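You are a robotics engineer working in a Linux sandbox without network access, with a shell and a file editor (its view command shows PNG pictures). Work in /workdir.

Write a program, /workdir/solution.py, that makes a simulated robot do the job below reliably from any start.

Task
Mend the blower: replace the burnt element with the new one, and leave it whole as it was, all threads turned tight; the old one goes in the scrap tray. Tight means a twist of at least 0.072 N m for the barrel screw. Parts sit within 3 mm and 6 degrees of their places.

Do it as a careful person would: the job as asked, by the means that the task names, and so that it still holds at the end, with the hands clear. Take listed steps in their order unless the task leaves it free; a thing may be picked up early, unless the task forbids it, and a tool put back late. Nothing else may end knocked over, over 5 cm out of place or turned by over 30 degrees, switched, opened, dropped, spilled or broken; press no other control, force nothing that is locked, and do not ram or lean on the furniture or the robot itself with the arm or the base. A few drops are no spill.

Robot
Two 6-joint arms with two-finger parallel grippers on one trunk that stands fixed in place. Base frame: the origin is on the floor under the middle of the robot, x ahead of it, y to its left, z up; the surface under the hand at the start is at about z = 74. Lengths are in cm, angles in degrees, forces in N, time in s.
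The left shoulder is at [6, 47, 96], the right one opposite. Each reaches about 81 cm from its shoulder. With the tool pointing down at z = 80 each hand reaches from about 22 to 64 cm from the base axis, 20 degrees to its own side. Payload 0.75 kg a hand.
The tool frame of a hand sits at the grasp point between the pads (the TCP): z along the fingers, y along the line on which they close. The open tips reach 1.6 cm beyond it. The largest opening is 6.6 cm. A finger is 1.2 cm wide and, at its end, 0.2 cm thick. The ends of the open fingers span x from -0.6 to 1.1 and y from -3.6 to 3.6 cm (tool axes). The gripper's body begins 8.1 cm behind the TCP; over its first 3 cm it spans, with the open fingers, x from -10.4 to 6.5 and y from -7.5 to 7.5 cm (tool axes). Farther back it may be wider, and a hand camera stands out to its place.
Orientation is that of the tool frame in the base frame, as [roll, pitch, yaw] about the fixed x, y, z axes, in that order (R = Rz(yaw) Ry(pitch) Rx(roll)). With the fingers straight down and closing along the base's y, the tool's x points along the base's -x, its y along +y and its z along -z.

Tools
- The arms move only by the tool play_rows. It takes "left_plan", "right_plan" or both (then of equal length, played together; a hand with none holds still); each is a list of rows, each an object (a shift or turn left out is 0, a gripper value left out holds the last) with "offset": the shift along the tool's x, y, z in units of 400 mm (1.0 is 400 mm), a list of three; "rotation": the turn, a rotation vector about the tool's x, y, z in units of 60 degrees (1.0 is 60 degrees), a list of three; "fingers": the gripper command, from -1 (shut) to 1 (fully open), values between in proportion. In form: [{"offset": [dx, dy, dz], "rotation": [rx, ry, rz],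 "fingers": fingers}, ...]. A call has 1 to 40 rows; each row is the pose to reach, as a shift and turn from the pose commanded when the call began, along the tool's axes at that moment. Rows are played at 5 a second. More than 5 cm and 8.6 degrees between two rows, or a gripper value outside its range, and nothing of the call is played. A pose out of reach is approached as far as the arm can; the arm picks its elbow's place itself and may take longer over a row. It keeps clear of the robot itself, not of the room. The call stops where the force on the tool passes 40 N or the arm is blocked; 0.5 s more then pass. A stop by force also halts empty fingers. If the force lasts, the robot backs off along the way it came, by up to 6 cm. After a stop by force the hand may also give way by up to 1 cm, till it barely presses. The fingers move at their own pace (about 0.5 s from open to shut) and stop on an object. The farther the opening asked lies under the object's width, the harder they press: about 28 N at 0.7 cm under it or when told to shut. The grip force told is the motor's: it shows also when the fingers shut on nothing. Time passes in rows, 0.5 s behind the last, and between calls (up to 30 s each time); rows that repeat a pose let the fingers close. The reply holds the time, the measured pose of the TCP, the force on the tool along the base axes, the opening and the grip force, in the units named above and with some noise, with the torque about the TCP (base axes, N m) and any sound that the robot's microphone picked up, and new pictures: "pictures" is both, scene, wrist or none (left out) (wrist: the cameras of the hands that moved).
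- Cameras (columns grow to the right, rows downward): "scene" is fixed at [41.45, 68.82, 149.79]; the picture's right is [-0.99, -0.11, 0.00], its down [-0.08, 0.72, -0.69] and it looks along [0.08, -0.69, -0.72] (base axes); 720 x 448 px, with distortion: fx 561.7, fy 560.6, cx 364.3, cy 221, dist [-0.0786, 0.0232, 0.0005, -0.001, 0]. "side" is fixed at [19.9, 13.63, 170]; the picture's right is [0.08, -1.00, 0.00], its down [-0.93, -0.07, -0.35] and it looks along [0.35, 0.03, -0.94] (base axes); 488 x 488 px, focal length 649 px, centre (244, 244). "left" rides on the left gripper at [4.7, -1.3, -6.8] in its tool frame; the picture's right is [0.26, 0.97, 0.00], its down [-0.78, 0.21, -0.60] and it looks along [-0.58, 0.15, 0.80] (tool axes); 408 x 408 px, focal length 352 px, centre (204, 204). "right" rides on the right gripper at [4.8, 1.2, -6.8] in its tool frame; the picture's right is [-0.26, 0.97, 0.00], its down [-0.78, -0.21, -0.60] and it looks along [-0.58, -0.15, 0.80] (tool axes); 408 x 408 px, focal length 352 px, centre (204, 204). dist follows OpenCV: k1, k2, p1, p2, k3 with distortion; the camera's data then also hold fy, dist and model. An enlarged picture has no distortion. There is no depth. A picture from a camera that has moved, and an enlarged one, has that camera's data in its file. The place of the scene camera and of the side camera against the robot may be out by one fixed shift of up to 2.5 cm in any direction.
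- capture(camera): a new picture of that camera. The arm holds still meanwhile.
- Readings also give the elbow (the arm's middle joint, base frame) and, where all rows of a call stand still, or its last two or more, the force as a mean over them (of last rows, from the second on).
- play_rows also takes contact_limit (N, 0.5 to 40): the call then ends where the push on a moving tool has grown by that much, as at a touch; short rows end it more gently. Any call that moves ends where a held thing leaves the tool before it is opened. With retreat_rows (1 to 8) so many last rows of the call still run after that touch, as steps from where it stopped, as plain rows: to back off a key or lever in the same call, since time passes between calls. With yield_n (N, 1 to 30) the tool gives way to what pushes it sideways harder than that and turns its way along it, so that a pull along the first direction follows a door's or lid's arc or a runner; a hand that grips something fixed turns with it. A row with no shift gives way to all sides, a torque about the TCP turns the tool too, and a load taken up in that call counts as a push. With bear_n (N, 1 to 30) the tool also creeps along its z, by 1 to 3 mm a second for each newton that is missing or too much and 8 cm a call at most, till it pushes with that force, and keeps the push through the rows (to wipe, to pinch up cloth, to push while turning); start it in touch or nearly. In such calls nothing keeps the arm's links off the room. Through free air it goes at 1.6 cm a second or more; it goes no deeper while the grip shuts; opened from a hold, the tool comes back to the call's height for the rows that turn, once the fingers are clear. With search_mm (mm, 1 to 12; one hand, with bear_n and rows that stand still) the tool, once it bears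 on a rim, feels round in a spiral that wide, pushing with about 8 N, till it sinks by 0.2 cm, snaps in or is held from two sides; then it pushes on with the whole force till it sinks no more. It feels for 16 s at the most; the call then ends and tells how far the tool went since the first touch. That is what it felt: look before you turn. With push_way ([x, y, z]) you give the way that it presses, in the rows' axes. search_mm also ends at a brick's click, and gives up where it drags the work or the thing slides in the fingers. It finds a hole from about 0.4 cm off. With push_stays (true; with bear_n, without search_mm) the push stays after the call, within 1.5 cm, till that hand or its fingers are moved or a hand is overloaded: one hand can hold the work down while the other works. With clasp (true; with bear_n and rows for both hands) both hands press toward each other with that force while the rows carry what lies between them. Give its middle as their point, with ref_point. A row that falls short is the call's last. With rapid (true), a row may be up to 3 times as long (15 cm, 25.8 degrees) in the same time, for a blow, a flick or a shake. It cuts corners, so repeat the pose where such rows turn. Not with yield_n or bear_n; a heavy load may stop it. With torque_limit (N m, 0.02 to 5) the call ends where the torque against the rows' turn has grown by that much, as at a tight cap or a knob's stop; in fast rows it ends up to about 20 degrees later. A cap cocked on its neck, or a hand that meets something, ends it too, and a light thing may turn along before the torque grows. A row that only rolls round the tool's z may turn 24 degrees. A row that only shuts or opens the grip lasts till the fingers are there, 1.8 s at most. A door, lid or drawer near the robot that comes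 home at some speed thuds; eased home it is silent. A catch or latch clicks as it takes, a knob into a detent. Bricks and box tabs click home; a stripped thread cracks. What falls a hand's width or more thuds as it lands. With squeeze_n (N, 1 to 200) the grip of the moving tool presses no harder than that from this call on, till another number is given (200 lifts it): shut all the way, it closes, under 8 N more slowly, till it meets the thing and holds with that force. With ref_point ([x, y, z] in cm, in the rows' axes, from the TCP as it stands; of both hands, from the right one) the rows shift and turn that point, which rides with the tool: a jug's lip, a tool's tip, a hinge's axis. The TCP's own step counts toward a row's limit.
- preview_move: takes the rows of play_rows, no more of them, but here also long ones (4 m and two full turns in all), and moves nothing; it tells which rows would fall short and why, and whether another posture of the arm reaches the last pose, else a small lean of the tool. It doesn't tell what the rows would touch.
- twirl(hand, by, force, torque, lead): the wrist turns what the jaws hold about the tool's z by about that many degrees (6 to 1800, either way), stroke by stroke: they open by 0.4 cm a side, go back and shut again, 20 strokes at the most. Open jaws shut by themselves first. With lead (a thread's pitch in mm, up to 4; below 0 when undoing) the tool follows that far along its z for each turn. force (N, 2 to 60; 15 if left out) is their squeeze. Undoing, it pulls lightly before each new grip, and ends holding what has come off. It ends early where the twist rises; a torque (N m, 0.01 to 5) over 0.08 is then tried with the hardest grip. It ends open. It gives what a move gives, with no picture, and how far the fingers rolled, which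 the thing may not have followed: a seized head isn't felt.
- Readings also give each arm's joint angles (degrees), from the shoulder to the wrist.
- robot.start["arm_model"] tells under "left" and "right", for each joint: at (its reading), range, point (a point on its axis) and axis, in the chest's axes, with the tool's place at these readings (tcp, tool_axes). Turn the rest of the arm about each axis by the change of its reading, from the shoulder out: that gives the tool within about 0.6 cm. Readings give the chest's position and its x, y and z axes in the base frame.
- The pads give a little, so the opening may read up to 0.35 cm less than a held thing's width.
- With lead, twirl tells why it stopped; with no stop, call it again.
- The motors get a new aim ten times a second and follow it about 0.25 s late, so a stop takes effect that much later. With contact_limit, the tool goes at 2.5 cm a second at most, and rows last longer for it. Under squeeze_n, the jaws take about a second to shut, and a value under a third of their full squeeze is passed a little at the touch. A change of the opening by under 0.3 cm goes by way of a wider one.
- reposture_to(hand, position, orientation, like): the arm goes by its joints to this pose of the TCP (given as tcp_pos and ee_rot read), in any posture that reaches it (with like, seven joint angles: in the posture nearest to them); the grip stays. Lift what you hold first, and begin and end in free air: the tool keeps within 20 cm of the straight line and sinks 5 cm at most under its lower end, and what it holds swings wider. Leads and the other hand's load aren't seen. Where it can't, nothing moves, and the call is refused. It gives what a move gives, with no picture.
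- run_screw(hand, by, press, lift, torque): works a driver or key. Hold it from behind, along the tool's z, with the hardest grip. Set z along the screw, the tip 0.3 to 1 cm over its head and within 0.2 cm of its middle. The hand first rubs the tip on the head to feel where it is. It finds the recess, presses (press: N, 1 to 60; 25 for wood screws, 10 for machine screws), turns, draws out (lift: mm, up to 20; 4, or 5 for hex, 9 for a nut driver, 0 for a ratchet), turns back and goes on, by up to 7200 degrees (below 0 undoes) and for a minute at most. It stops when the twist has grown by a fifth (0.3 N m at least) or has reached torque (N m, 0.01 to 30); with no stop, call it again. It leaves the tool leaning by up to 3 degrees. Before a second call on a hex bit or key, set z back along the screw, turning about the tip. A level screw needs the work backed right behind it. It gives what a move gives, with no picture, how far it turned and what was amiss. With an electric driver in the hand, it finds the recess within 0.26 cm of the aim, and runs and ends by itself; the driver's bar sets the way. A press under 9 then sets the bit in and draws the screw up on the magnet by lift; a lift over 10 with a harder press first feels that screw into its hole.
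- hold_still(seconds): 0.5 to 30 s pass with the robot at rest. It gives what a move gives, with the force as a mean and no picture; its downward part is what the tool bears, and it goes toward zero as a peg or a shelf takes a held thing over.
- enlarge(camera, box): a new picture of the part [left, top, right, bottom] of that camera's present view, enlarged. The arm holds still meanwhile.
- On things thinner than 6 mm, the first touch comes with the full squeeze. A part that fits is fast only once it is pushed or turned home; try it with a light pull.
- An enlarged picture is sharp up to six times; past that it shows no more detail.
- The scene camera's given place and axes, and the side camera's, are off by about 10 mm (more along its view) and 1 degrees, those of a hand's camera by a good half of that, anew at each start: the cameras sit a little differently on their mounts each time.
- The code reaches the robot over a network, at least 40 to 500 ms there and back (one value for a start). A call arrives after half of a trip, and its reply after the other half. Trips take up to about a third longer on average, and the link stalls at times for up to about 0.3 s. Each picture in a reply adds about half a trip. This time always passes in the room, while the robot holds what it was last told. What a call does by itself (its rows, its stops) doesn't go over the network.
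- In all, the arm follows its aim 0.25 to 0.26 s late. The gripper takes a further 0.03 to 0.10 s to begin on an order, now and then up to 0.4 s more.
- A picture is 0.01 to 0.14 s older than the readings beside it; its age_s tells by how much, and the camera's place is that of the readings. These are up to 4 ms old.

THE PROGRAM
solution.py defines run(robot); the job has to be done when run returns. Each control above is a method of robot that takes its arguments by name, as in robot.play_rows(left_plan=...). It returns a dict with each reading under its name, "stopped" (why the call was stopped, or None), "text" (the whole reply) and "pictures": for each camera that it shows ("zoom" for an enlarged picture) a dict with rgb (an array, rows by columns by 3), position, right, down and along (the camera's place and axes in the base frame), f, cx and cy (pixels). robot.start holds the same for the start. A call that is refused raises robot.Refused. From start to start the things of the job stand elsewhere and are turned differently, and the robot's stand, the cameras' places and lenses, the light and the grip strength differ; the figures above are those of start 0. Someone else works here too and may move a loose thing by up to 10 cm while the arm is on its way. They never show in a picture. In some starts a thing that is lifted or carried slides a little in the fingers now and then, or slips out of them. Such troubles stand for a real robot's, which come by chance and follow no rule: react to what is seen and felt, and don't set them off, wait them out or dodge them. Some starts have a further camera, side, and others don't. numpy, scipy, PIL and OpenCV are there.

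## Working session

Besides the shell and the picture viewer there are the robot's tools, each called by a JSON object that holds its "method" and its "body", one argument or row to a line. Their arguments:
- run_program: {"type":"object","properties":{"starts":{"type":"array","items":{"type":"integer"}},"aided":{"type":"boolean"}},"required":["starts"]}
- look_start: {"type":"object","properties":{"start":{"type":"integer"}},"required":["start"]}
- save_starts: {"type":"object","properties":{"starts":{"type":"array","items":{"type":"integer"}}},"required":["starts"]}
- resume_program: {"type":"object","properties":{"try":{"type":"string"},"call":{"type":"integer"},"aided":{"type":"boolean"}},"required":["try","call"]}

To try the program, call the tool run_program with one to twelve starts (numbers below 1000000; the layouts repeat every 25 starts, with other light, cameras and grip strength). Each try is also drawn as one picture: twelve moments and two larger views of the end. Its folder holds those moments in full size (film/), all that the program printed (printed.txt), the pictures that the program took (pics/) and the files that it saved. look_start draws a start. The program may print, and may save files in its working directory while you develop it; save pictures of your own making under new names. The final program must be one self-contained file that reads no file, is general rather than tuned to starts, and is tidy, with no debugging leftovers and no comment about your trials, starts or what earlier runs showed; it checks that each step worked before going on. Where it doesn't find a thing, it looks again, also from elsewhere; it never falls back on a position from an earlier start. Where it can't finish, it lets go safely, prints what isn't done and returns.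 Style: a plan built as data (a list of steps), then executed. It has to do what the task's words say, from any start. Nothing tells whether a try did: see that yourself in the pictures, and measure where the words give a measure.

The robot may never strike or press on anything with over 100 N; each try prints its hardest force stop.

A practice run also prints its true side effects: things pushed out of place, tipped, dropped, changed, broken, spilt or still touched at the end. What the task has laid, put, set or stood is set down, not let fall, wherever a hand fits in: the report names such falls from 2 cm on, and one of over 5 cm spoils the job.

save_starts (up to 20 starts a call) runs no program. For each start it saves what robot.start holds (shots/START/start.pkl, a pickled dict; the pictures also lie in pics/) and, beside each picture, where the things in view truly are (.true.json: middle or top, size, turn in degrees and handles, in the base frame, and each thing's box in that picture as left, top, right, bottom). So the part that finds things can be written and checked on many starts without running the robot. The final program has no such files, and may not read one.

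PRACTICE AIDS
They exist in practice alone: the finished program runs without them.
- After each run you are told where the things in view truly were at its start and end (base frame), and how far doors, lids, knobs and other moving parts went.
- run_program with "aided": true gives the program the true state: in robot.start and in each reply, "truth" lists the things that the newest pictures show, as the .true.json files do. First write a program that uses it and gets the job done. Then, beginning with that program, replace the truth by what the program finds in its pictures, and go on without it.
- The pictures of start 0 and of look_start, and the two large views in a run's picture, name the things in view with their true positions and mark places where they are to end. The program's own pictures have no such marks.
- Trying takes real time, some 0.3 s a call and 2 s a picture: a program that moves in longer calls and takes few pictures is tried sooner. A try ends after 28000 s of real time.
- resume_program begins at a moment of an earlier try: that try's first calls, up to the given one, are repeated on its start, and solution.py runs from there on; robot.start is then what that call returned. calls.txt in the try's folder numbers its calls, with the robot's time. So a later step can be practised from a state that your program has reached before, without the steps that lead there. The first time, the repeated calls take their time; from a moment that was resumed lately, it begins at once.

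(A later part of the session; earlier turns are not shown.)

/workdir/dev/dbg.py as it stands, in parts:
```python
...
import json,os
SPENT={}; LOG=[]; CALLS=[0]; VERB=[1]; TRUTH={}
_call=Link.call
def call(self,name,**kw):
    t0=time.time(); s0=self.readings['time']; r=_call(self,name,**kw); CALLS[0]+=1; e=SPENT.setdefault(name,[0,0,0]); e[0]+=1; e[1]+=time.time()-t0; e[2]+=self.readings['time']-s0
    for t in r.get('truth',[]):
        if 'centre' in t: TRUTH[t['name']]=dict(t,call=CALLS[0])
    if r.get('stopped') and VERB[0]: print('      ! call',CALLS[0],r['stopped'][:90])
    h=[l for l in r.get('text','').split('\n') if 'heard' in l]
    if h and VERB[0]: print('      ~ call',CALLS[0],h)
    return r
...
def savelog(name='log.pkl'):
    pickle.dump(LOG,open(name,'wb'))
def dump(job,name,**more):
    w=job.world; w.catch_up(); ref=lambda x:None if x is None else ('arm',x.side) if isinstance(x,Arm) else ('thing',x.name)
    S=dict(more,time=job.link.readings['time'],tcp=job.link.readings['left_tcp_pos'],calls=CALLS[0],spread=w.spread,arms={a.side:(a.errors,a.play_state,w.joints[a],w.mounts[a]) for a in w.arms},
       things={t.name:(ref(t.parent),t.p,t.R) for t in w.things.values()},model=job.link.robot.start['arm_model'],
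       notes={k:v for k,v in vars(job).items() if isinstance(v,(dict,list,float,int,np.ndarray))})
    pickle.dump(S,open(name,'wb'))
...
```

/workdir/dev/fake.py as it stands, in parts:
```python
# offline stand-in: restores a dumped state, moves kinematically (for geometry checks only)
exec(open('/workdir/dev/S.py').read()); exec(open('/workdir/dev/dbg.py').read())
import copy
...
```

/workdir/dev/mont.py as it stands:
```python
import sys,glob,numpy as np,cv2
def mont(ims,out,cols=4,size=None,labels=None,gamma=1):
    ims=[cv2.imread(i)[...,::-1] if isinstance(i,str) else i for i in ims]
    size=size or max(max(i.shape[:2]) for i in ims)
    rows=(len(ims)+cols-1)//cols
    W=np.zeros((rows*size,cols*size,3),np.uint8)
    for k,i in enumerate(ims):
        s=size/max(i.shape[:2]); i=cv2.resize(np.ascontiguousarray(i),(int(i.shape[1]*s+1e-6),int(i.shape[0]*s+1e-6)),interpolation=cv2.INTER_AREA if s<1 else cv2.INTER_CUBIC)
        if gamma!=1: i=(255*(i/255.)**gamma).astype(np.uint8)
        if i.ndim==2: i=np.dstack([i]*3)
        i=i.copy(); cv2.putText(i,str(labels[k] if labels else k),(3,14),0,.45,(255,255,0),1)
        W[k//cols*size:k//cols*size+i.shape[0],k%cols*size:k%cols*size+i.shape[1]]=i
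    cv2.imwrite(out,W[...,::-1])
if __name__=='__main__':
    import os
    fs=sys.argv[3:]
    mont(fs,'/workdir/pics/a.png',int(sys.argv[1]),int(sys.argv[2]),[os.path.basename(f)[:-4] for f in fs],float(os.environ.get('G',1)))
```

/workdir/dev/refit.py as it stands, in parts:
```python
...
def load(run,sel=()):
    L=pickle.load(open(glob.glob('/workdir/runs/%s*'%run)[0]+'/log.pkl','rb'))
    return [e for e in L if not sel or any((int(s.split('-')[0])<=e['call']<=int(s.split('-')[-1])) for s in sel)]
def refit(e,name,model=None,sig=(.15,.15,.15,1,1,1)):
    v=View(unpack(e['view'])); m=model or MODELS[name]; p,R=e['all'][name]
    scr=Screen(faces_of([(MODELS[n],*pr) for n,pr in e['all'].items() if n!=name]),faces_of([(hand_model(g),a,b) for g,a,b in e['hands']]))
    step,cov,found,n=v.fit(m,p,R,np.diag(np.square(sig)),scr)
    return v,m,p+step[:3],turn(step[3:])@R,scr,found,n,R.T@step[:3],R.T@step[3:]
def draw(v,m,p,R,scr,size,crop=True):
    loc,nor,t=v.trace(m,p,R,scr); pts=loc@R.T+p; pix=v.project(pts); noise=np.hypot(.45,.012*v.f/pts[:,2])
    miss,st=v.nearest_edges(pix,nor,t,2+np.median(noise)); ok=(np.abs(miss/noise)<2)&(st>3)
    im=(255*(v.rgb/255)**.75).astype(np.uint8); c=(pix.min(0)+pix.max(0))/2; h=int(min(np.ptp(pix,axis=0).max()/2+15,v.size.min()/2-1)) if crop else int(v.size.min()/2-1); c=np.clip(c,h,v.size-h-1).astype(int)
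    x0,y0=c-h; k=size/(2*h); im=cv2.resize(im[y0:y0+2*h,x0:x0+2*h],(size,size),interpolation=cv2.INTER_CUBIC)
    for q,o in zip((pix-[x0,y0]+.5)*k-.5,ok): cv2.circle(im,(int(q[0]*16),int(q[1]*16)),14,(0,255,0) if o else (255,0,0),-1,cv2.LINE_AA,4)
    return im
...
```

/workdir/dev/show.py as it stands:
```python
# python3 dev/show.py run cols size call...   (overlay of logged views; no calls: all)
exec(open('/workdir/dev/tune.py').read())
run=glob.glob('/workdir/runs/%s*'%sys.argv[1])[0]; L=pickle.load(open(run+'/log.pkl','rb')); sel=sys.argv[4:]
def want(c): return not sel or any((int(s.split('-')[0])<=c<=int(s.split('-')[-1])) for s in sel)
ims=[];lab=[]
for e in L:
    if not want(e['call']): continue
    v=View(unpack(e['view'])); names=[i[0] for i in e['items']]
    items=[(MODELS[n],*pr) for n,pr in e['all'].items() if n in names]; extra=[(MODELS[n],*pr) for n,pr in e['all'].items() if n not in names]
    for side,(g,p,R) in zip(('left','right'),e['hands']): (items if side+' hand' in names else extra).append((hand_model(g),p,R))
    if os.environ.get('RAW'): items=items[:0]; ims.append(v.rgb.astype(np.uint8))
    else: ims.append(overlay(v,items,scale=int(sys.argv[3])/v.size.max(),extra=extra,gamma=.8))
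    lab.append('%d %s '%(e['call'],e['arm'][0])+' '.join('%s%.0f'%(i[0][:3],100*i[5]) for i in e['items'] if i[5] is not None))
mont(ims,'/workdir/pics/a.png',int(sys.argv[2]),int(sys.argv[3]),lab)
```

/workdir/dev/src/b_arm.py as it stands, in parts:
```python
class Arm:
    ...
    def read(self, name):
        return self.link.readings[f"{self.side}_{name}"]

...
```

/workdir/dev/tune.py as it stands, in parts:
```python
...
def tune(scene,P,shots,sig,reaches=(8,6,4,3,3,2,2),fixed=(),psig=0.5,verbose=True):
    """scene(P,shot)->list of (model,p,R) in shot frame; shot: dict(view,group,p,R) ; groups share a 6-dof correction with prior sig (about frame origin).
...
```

{"method": "run_program", "body": {
  "starts": [1,2,8,13],
  "aided": true
}}

```text
start 1: the program ran to its end; ended at 141 s after 104 calls; force stops 0; side effects: none; picture: runs/067_start1/film.png
truly, at the start (base frame, cm): ceramic diffuser middle [50.5, 19.0, 90.4], turned -90.0 degrees; steel barrel middle [50.5, 19.0, 88.1], turned -90.0 degrees; heat guard middle [50.5, 19.0, 87.3], turned -90.0 degrees; new element middle [45.4, 9.4, 76.0], turned 97.0 degrees; nozzle middle [50.5, 19.0, 93.5], turned -90.0 degrees; scrap tray top [56.0, -11.0, 75.3], turned -90.0 degrees; cross screwdriver middle [39.0, -5.0, 76.4], turned 90.0 degrees; hand blower middle [54.3, 19.0, 79.8], turned -90.0 degrees; blower kit board middle [49.0, 19.0, 74.9], turned -90.0 degrees; scrap tray middle [56.0, -11.0, 76.3], turned -90.0 degrees
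truly, at the end (base frame, cm): ceramic diffuser middle [50.5, 19.0, 90.4], turned -90.0 degrees; steel barrel middle [50.5, 19.0, 88.1], turned -90.0 degrees; heat guard middle [52.5, 55.1, 77.8], turned -83.0 degrees; new element middle [45.4, 9.3, 76.1], turned 97.0 degrees; nozzle middle [40.3, 55.1, 77.1], turned -90.0 degrees; scrap tray top [56.0, -11.0, 75.3], turned -90.0 degrees; red heater lead middle [64.0, 77.0, 74.3]; red heater plug middle [74.4, 74.6, 74.7], turned -90.0 degrees; red heater plug middle [74.4, 79.4, 74.7], turned -90.0 degrees; white probe lead middle [64.0, 86.9, 74.3]; hand blower middle [54.3, 19.0, 79.8], turned -90.0 degrees; blower kit board middle [49.0, 19.0, 74.9], turned -90.0 degrees; white probe plug middle [74.6, 84.6, 74.7], turned -90.0 degrees; cross screwdriver middle [39.0, -5.0, 76.4], turned 90.0 degrees; white probe plug middle [74.6, 89.4, 74.7], turned -90.0 degrees; scrap tray middle [56.0, -11.0, 76.3], turned -90.0 degrees
wall 12:54:04
STEP 0 survey call 0 t 0.0 real 0
  > 35 seek tray
  > 37 seek driver
  > 39 seek new element
STEP 1 take_off nozzle call 44 t 77.0 real 67
  > 44 pull_off nozzle
   shut 54 left nozzle gap [3.1] h 2.57 off [-0.02  0.03  0.  ] axis [-0.  0. -1.]
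      ~ call 56 ['heard: pop']
   gauge 58 nozzle [-0.14  0.04  8.24] [-0.07 -0.01 -0.21] fit blo100 boa100 gua76 noz85 F [16.3, -9.5, 1.7]
  > 60 park nozzle
   = 71 blower err[-0.25 -0.21  0.2 ] tilt 0.2/0 yaw -0/-90.0; nozzle err[ 0.03 -0.22  0.06] tilt 0.2/0 yaw -0/-90.0
STEP 2 take_off guard call 71 t 105.4 real 97
  > 71 pull_off guard
   shut 82 left guard gap [4.35] h 5.00 off [ 0.    0.05 -0.  ] axis [-0. -0. -1.]
   gauge 86 guard [-0.02  0.    0.84] [0.36 0.91 0.04] fit blo100 boa100 bar87 gua100 F [2.0, -1.6, -6.0]
  > 88 park guard
   = 104 blower err[-0.37 -0.25  0.19] tilt 0.2/0 yaw -0/-90.0; guard err[-0.14 -0.3   0.04] tilt 0.2/0 yaw -0/-83.0
END call 104 real 133 wall 12:56:17 cpu 25 {'play_rows': [70.0, 87.0, 141.0], 'capture': [34.0, 17.0, 0.0]}

start 2: the program ran to its end; ended at 166 s after 104 calls; force stops 0; side effects: none; picture: runs/067_start2/film.png
truly, at the start (base frame, cm): ceramic diffuser middle [50.5, 19.0, 90.4], turned -90.0 degrees; steel barrel middle [50.5, 19.0, 88.1], turned -90.0 degrees; heat guard middle [50.5, 19.0, 87.3], turned -90.0 degrees; new element middle [58.3, 8.6, 76.0], turned -179.0 degrees; nozzle middle [50.5, 19.0, 93.5], turned -90.0 degrees; scrap tray top [58.4, -4.3, 75.3], turned 7.0 degrees; cross screwdriver middle [39.0, -5.0, 76.4], turned 90.0 degrees; hand blower middle [54.3, 19.0, 79.8], turned -90.0 degrees; blower kit board middle [49.0, 19.0, 74.9], turned -90.0 degrees; scrap tray middle [58.4, -4.3, 76.3], turned 7.0 degrees
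truly, at the end (base frame, cm): ceramic diffuser middle [50.5, 19.0, 90.4], turned -90.0 degrees; steel barrel middle [50.5, 19.0, 88.1], turned -90.0 degrees; heat guard middle [38.6, 55.1, 77.8], turned -90.0 degrees; new element middle [58.4, 8.6, 76.1], turned -179.0 degrees; nozzle middle [50.5, 55.1, 77.1], turned -88.0 degrees; scrap tray top [58.4, -4.3, 75.3], turned 7.0 degrees; cross screwdriver middle [39.0, -5.0, 76.4], turned 90.0 degrees; hand blower middle [54.2, 19.0, 79.8], turned -90.0 degrees; blower kit board middle [49.0, 19.0, 74.9], turned -90.0 degrees
wall 12:54:03
STEP 0 survey call 0 t 0.0 real 0
  > 35 seek tray
  > 37 seek driver
  > 39 seek new element
STEP 1 take_off nozzle call 42 t 85.0 real 69
  > 42 pull_off nozzle
   shut 51 left nozzle gap [3.1] h 2.47 off [ 0.05 -0.03 -0.  ] axis [-0.  0. -1.]
      ~ call 52 ['heard: pop']
   gauge 56 nozzle [-0.13  0.03  7.69] [0.04 0.38 0.07] fit blo100 boa100 gua80 noz83 F [1.4, -1.3, -5.8]
  > 58 park nozzle
   = 68 blower err[0.39 0.3  0.16] tilt 0.1/0 yaw 0/-90.0; nozzle err[0.34 0.21 0.04] tilt 0.1/0 yaw 0/-88.0
STEP 2 take_off guard call 68 t 117.6 real 101
  > 68 pull_off guard
   shut 88 left guard gap [4.36] h 4.95 off [ 0.02  0.02 -0.  ] axis [ 0. -0. -1.]
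   gauge 92 guard [-0.01 -0.    1.15] [-0.03  0.26 -0.01] fit blo100 boa100 bar69 gua96 F [10.4, -6.6, -2.6]
  > 94 park guard
   = 104 blower err[0.38 0.25 0.15] tilt 0.1/0 yaw 0/-90.0; guard err[0.32 0.15 0.05] tilt 0.1/0 yaw -0/-90.0
END call 104 real 143 wall 12:56:26 cpu 24 {'play_rows': [71.0, 92.0, 166.0], 'capture': [33.0, 22.0, 0.0]}

start 8: the program ran to its end; ended at 237 s after 142 calls; force stops 0; side effects: none; picture: runs/067_start8/film.png
truly, at the start (base frame, cm): steel barrel middle [45.5, 9.0, 88.1], turned -90.0 degrees; heat guard middle [45.5, 9.0, 87.3], turned -90.0 degrees; new element middle [56.6, -13.9, 76.0], turned 81.0 degrees; nozzle middle [45.5, 9.0, 93.5], turned -90.0 degrees; scrap tray top [46.7, -15.0, 75.3], turned 169.0 degrees; hand blower middle [49.3, 9.0, 79.8], turned -90.0 degrees; cross screwdriver middle [34.0, -15.0, 76.4], turned 90.0 degrees; blower kit board middle [44.0, 9.0, 74.9], turned -90.0 degrees; scrap tray middle [46.7, -15.0, 76.3], turned 169.0 degrees
truly, at the end (base frame, cm): ceramic diffuser middle [45.5, 9.0, 90.4], turned -90.0 degrees; steel barrel middle [45.5, 9.0, 88.1], turned -90.0 degrees; heat guard middle [51.7, 43.1, 77.8], turned -90.0 degrees; new element middle [56.6, -13.8, 76.1], turned 81.0 degrees; barrel screw middle [45.5, 12.1, 84.4], turned -90.0 degrees; barrel screw middle [45.4, 5.9, 84.4], turned -90.0 degrees; nozzle middle [40.2, 45.1, 77.1], turned -91.0 degrees; scrap tray top [46.7, -15.0, 75.3], turned 169.0 degrees; cross screwdriver middle [34.0, -15.0, 76.4], turned 90.0 degrees; hand blower middle [49.2, 9.0, 79.8], turned -90.0 degrees; blower kit board middle [44.0, 9.0, 74.9], turned -90.0 degrees; scrap tray middle [46.7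, -15.0, 76.3], turned 169.0 degrees
wall 12:54:01
STEP 0 survey call 0 t 0.0 real 0
  > 35 seek tray
  > 37 seek driver
  > 39 seek new element
STEP 1 take_off nozzle call 41 t 89.2 real 71
  > 41 pull_off nozzle
   shut 63 left nozzle gap [3.18] h 2.28 off [-0.03 -0.01 -0.  ] axis [ 0.  0. -1.]
      ~ call 65 ['heard: pop']
   gauge 67 nozzle [-0.17 -0.02  7.7 ] [ 0.01  0.16 -0.09] fit blo100 boa100 gua79 noz80 F [2.2, -3.0, -5.0]
  > 69 park nozzle
   = 84 blower err[ 1.29 -0.42 -0.13] tilt 0.2/0 yaw -1/-90.0; nozzle err[ 1.44 -0.4  -0.19] tilt 0.1/0 yaw -1/-91.0
STEP 2 take_off guard call 84 t 151.4 real 123
  > 84 pull_off guard
   shut 100 left guard gap [4.35] h 5.00 off [0.02 0.   0.  ] axis [ 0.  0. -1.]
   gauge 105 guard [ 0.04 -0.01  0.07] [ 0.23  0.16 -0.11] fit blo96 boa97 bar75 gua96 F [6.6, -5.1, -4.1]
   at take_off:80 > pull_off:61 call 107
Setback in 'take off guard': the guard does not come off
STEP - recover call 107 t 185.0 real 152
  > 110 check_blower
STEP 2 take_off guard call 112 t 192.1 real 157
  > 112 pull_off guard
   shut 125 left guard gap [4.37] h 4.85 off [ 0.04 -0.05  0.  ] axis [ 0.  0. -1.]
   gauge 129 guard [-0.1  -0.    1.27] [ 0.44  0.76 -0.48] fit blo96 boa100 bar80 gua96 F [3.5, -3.5, -5.3]
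  > 131 park guard
   = 142 blower err[ 1.28 -0.47 -0.05] tilt 0.3/0 yaw -1/-90.0; guard err[ 1.55 -0.54 -0.07] tilt 0.2/0 yaw -1/-90.0
END call 142 real 200 wall 12:57:21 cpu 27 {'play_rows': [102.0, 137.0, 235.0], 'capture': [39.0, 30.0, 0.0], 'hold_still': [1.0, 1.0, 2.0]}

start 13: the program ran to its end; ended at 168 s after 124 calls; force stops 0; side effects: none; picture: runs/067_start13/film.png
truly, at the start (base frame, cm): steel barrel middle [50.5, 14.0, 88.1], turned -90.0 degrees; heat guard middle [50.5, 14.0, 87.3], turned -90.0 degrees; new element middle [46.2, 3.0, 76.0], turned 36.0 degrees; nozzle middle [50.5, 14.0, 93.5], turned -90.0 degrees; scrap tray top [54.6, -10.4, 75.3], turned -95.0 degrees; cross screwdriver middle [39.0, -10.0, 76.4], turned 90.0 degrees; hand blower middle [54.3, 14.0, 79.8], turned -90.0 degrees; scrap tray middle [54.6, -10.4, 76.3], turned -95.0 degrees; blower kit board middle [49.0, 14.0, 74.9], turned -90.0 degrees
truly, at the end (base frame, cm): ceramic diffuser middle [50.5, 14.0, 90.4], turned -90.0 degrees; steel barrel middle [50.5, 14.0, 88.1], turned -90.0 degrees; heat guard middle [52.6, 50.1, 77.8], turned -90.0 degrees; new element middle [46.2, 3.0, 76.0], turned 36.0 degrees; nozzle middle [40.6, 50.0, 77.1], turned -89.0 degrees; scrap tray top [54.6, -10.4, 75.3], turned -96.0 degrees; red heater lead middle [64.0, 72.0, 74.3]; red heater plug middle [74.4, 69.6, 74.7], turned -90.0 degrees; red heater plug middle [74.4, 74.4, 74.7], turned -90.0 degrees; cross screwdriver middle [39.0, -10.0, 76.4], turned 90.0 degrees; white probe lead middle [64.0, 81.9, 74.3]; hand blower middle [54.2, 14.0, 79.8], turned -90.0 degrees; blower kit board middle [49.0, 14.0, 74.9], turned -90.0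 degrees; white probe plug middle [74.6, 79.6, 74.7], turned -90.0 degrees; white probe plug middle [74.6, 84.4, 74.7], turned -90.0 degrees; scrap tray middle [54.6, -10.4, 76.3], turned -96.0 degrees
wall 12:54:03
STEP 0 survey call 0 t 0.0 real 0
  > 35 seek tray
  > 37 seek driver
  > 39 seek new element
STEP 1 take_off nozzle call 49 t 87.0 real 73
  > 49 pull_off nozzle
   at take_off:80 > pull_off:54 > grip_from_above:103 > close_in:50 > look:50 call 53
Setback in 'take off nozzle': the nozzle does not show on the blower
STEP - recover call 53 t 94.9 real 78
  > 56 check_blower
STEP 1 take_off nozzle call 58 t 100.6 real 82
  > 58 pull_off nozzle
   shut 74 left nozzle gap [3.12] h 2.67 off [-0.02 -0.01  0.  ] axis [ 0. -0. -1.]
      ~ call 76 ['heard: pop']
   gauge 78 nozzle [-0.16  0.1   7.9 ] [ 0.68  0.46 -0.06] fit blo100 boa95 gua76 noz80 F [1.6, -1.1, -5.5]
  > 80 park nozzle
   = 92 blower err[ 1.09 -0.86  0.43] tilt 0.3/0 yaw -1/-90.0; nozzle err[ 1.79 -0.59  0.32] tilt 0.1/0 yaw -1/-89.0
STEP 2 take_off guard call 92 t 133.4 real 113
  > 92 pull_off guard
   shut 107 left guard gap [4.34] h 4.84 off [ 0.03 -0.02 -0.  ] axis [-0.  0. -1.]
   gauge 111 guard [-0.13  0.03  0.94] [0.03 0.29 0.24] fit blo100 boa100 bar77 gua89 F [5.1, -3.7, -6.0]
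  > 113 park guard
   = 124 blower err[ 1.17 -0.88  0.45] tilt 0.2/0 yaw -1/-90.0; guard err[ 1.8  -0.86  0.35] tilt 0.0/0 yaw -1/-90.0
END call 124 real 149 wall 12:56:32 cpu 29 {'play_rows': [85.0, 94.0, 166.0], 'capture': [38.0, 21.0, 0.0], 'hold_still': [1.0, 1.0, 2.0]}
```

```bash
cd /workdir; ls runs | tail -5
```

```text
066_start0
067_start1
067_start13
067_start2
067_start8
```

```bash
cd /workdir; python3 dev/show.py 067_start13 3 440 49-74; cp pics/a.png pics/b.png; python3 dev/show.py 067_start8 3 440 95-106 128-129;  sed -n '92,108p' runs/067_start8/calls.txt | cut -c1-260
```

```text
92 164.8 s play_rows
93 166.0 s play_rows
94 166.5 s capture
95 168.4 s play_rows
96 169.5 s play_rows
97 170.8 s play_rows
98 171.3 s capture
99 172.9 s play_rows
100 176.2 s play_rows
101 177.4 s play_rows
102 178.6 s play_rows
103 179.8 s play_rows
104 180.3 s capture
105 181.2 s capture
106 183.6 s play_rows
107 185.0 s play_rows
108 186.9 s hold_still
```

View /workdir/pics/b.png

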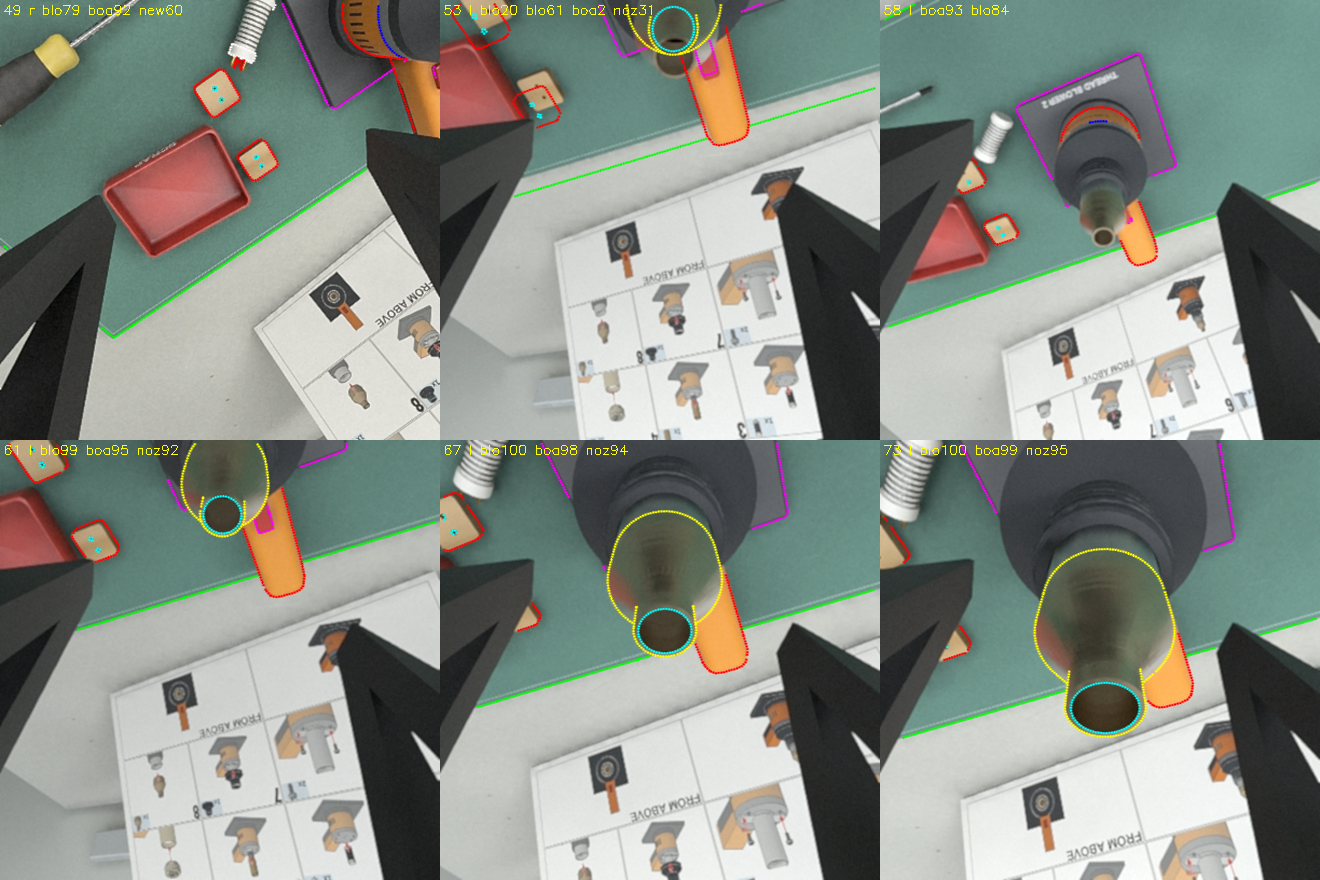

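View /workdir/pics/a.png

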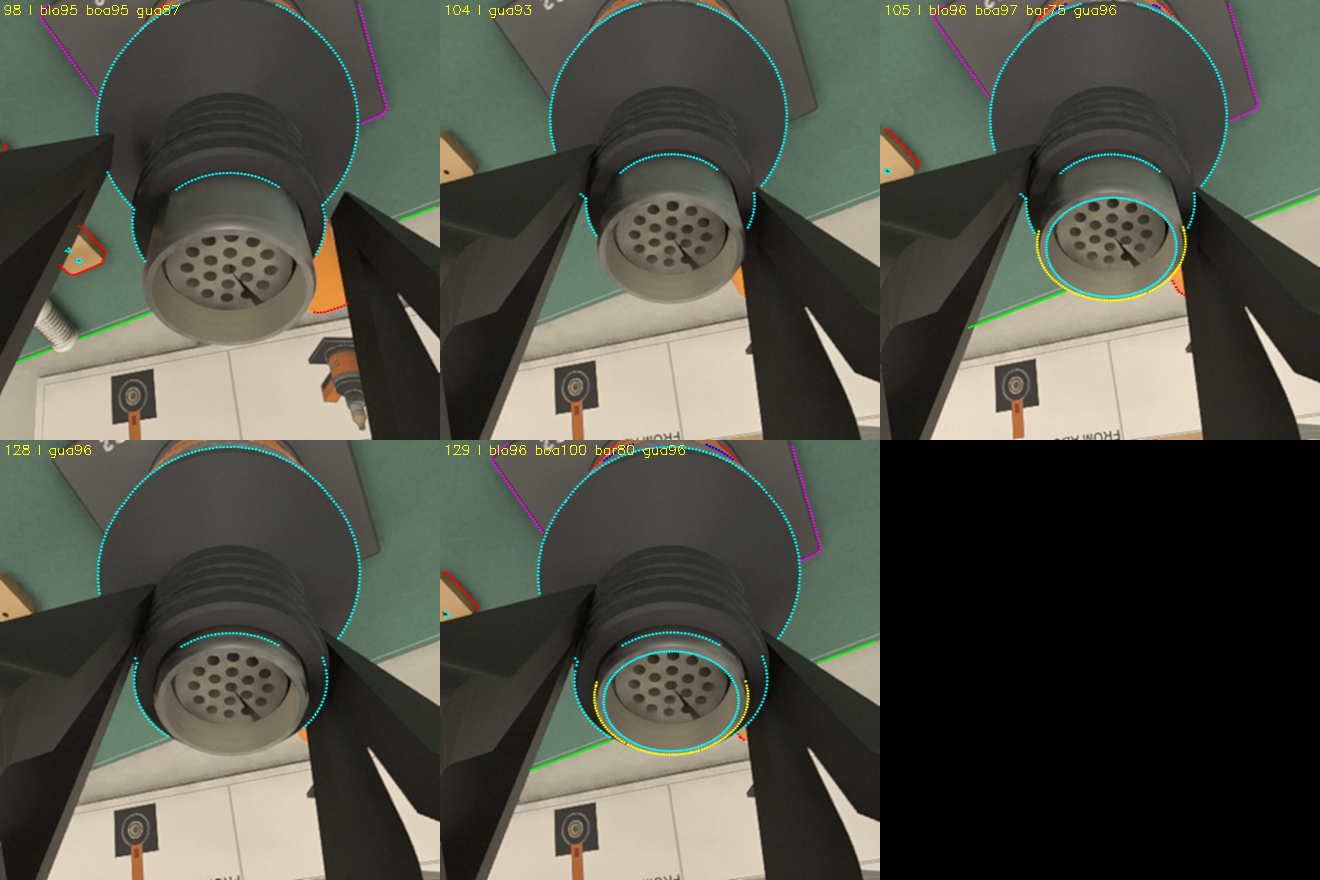

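```bash
cd /workdir; cat > dev/q2.py <<'EOF'
import sys
sys.argv=['x']; __name__='m'
exec(open('/workdir/dev/refit.py').read())
ims=[];lab=[]
for run in ['067_start1','067_start2','067_start8','067_start13']:
    L=pickle.load(open('/workdir/runs/'+run+'/log.pkl','rb'))
    print(run,[(e['call'],[(i[0][:3],i[5] and round(i[5],2)) for i in e['items']]) for e in L if 35<e['call']<50])
    for e in L:
        if 'new element' in [i[0] for i in e['items']]:
            v,m,p,R,scr,f,n,d,r=refit(e,'new element',sig=(.01,)*3+(.1,)*3); ims.append(draw(v,m,p,R,scr,330)); lab.append('%s %d %.2f'%(run[9:],e['call'],f))
            ims.append(v.rgb.astype(np.uint8)); lab.append('')
mont(ims,'/workdir/pics/a.png',4,330,lab)
EOF
python3 dev/q2.py; cat dev/t_find.py | head -60
```

```text
067_start1 [(37, [('blo', 0.78), ('boa', 0.94), ('tra', 0.96)]), (39, [('blo', 0.86), ('boa', 0.97), ('dri', 0.92)]), (42, [('blo', 0.97), ('boa', 0.95)]), (44, [('blo', 0.98), ('boa', 0.96), ('new', 0.84)]), (47, [('blo', 1.0), ('boa', 1.0), ('noz', 0.79)])]
067_start2 [(37, [('blo', 0.77), ('boa', 0.74), ('tra', 0.98)]), (39, [('blo', 0.78), ('boa', 0.89), ('dri', 0.94)]), (42, [('blo', 0.97), ('boa', 0.92), ('new', 0.96)]), (45, [('blo', 1.0), ('boa', 1.0), ('noz', 0.75)]), (48, [('blo', 1.0), ('boa', 0.99), ('noz', 0.95)])]
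067_start8 [(37, [('blo', 0.7), ('boa', 0.86), ('tra', 1.0)]), (39, [('blo', 0.86), ('boa', 0.92), ('dri', 0.95)]), (41, [('blo', 0.82), ('boa', 0.96), ('new', 0.94)]), (45, [('blo', 0.97), ('boa', 0.94), ('noz', 0.85)])]
067_start13 [(37, [('blo', 0.72), ('boa', 0.86), ('tra', 0.84)]), (39, [('blo', 0.77), ('boa', 0.97), ('dri', 0.91)]), (41, [('blo', 0.8), ('boa', 0.93)]), (43, [('blo', 0.84), ('boa', 0.97)]), (46, [('blo', 0.98), ('boa', 0.99)]), (49, [('blo', 0.79), ('boa', 0.92), ('new', 0.6)])]
exec(open('/workdir/dev/pm.py').read())
D=pickle.load(open('runs/006_start0/views.pkl','rb')); P0,Z0=pickle.load(open('dev/outer2.pkl','rb'))
for m in MODELS: t=time.time(); print(m,len(MODELS[m].quads),len(MODELS[m].cloud),round(time.time()-t,2))
t=time.time();print(len(hand_model(6.6).cloud),time.time()-t)
g=np.arange(-20,20,.6); G=np.array([(x,y,0) for x in g for y in g])
for k in (10,14,20,24,30):
    v=View(D[k][1]); p,R=Z0[k]
    for name,c,rest,step in (('new element',vec(0,-15,-8.4),lambda a:frame(heading(a),Z),15),('driver',vec(0,-15,-8),lambda a:frame(heading(a),Z),10),('tray',vec(0,-15,-9.5),lambda a:turn(Z*a),10),('blower',O,lambda a:turn(Z*a),10)):
        t=time.time(); yaws=np.arange(0,360,step)
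        S=np.array([v.scan(MODELS[name],p+(G+c)@R.T,R@rest(a),NOSCREEN) for a in yaws])
        i,j=np.unravel_index(S.argmax(),S.shape); far=np.linalg.norm(G-G[j],axis=1)>6.5
        print(k,name,(G[j]+c)[:2],yaws[i],'%.2f next %.2f  %.1fs'%(S.max(),S[:,far].max(),time.time()-t))
```

View /workdir/pics/a.png

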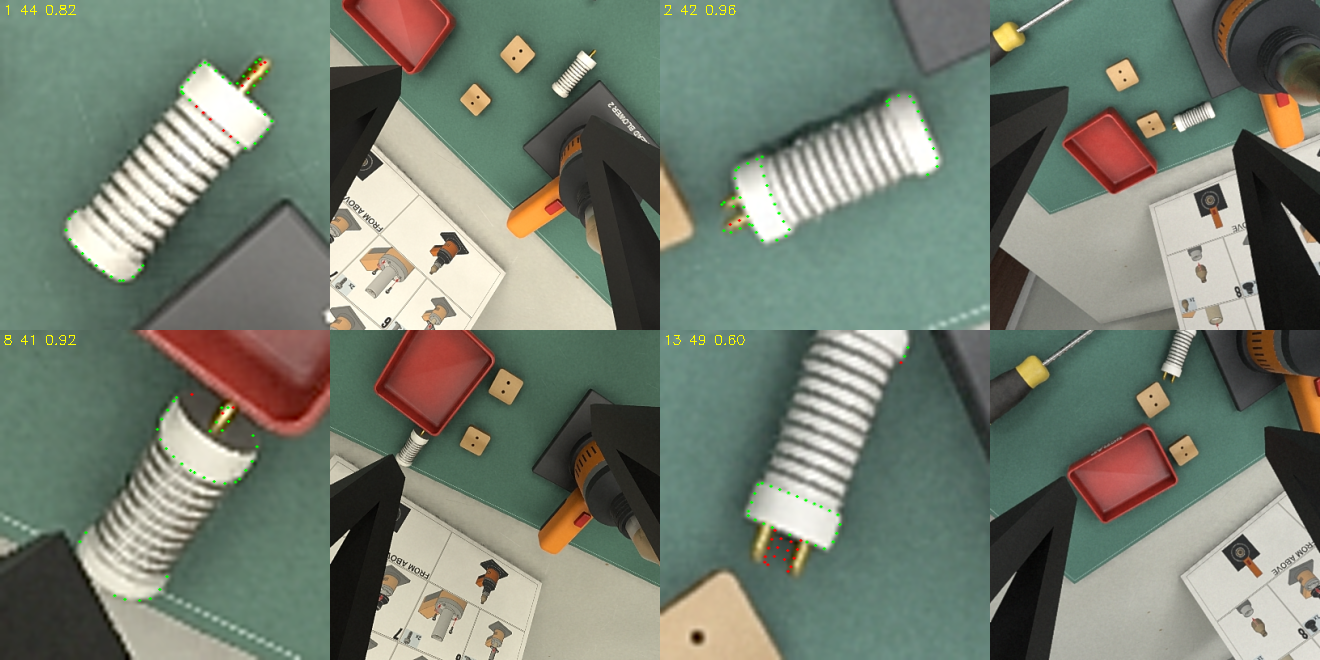

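```bash
cd /workdir; python3 - <<'EOF'
def sub(f,a,b):
    s=open(f).read(); assert s.count(a)==1,(f,a,s.count(a)); open(f,'w').write(s.replace(a,b))
G='dev/dbg.py'
sub(G,"file=os.getcwd()+'/pics/%03d_*.png'%CALLS[0],","k=NPIC[0],")
sub(G,"SPENT={};","NPIC=[0]; SPENT={};")
sub(G,"CALLS[0]+=1;","CALLS[0]+=1; NPIC[0]+=name in('capture','enlarge');")
sub(G,"    pickle.dump(LOG,open(name,'wb'))","    for e in LOG: e['view'].update(back=e['view']['k']-NPIC[0]-1,dir=os.getcwd())\n    pickle.dump(LOG,open(name,'wb'))")
sub('dev/tune.py',"glob.glob(v['file'])[0]","sorted(glob.glob(v['dir']+'/pics/*.png'),key=lambda f:int(os.path.basename(f).split('_')[0]))[v['back']]")
EOF
```

```text
(no output)
```

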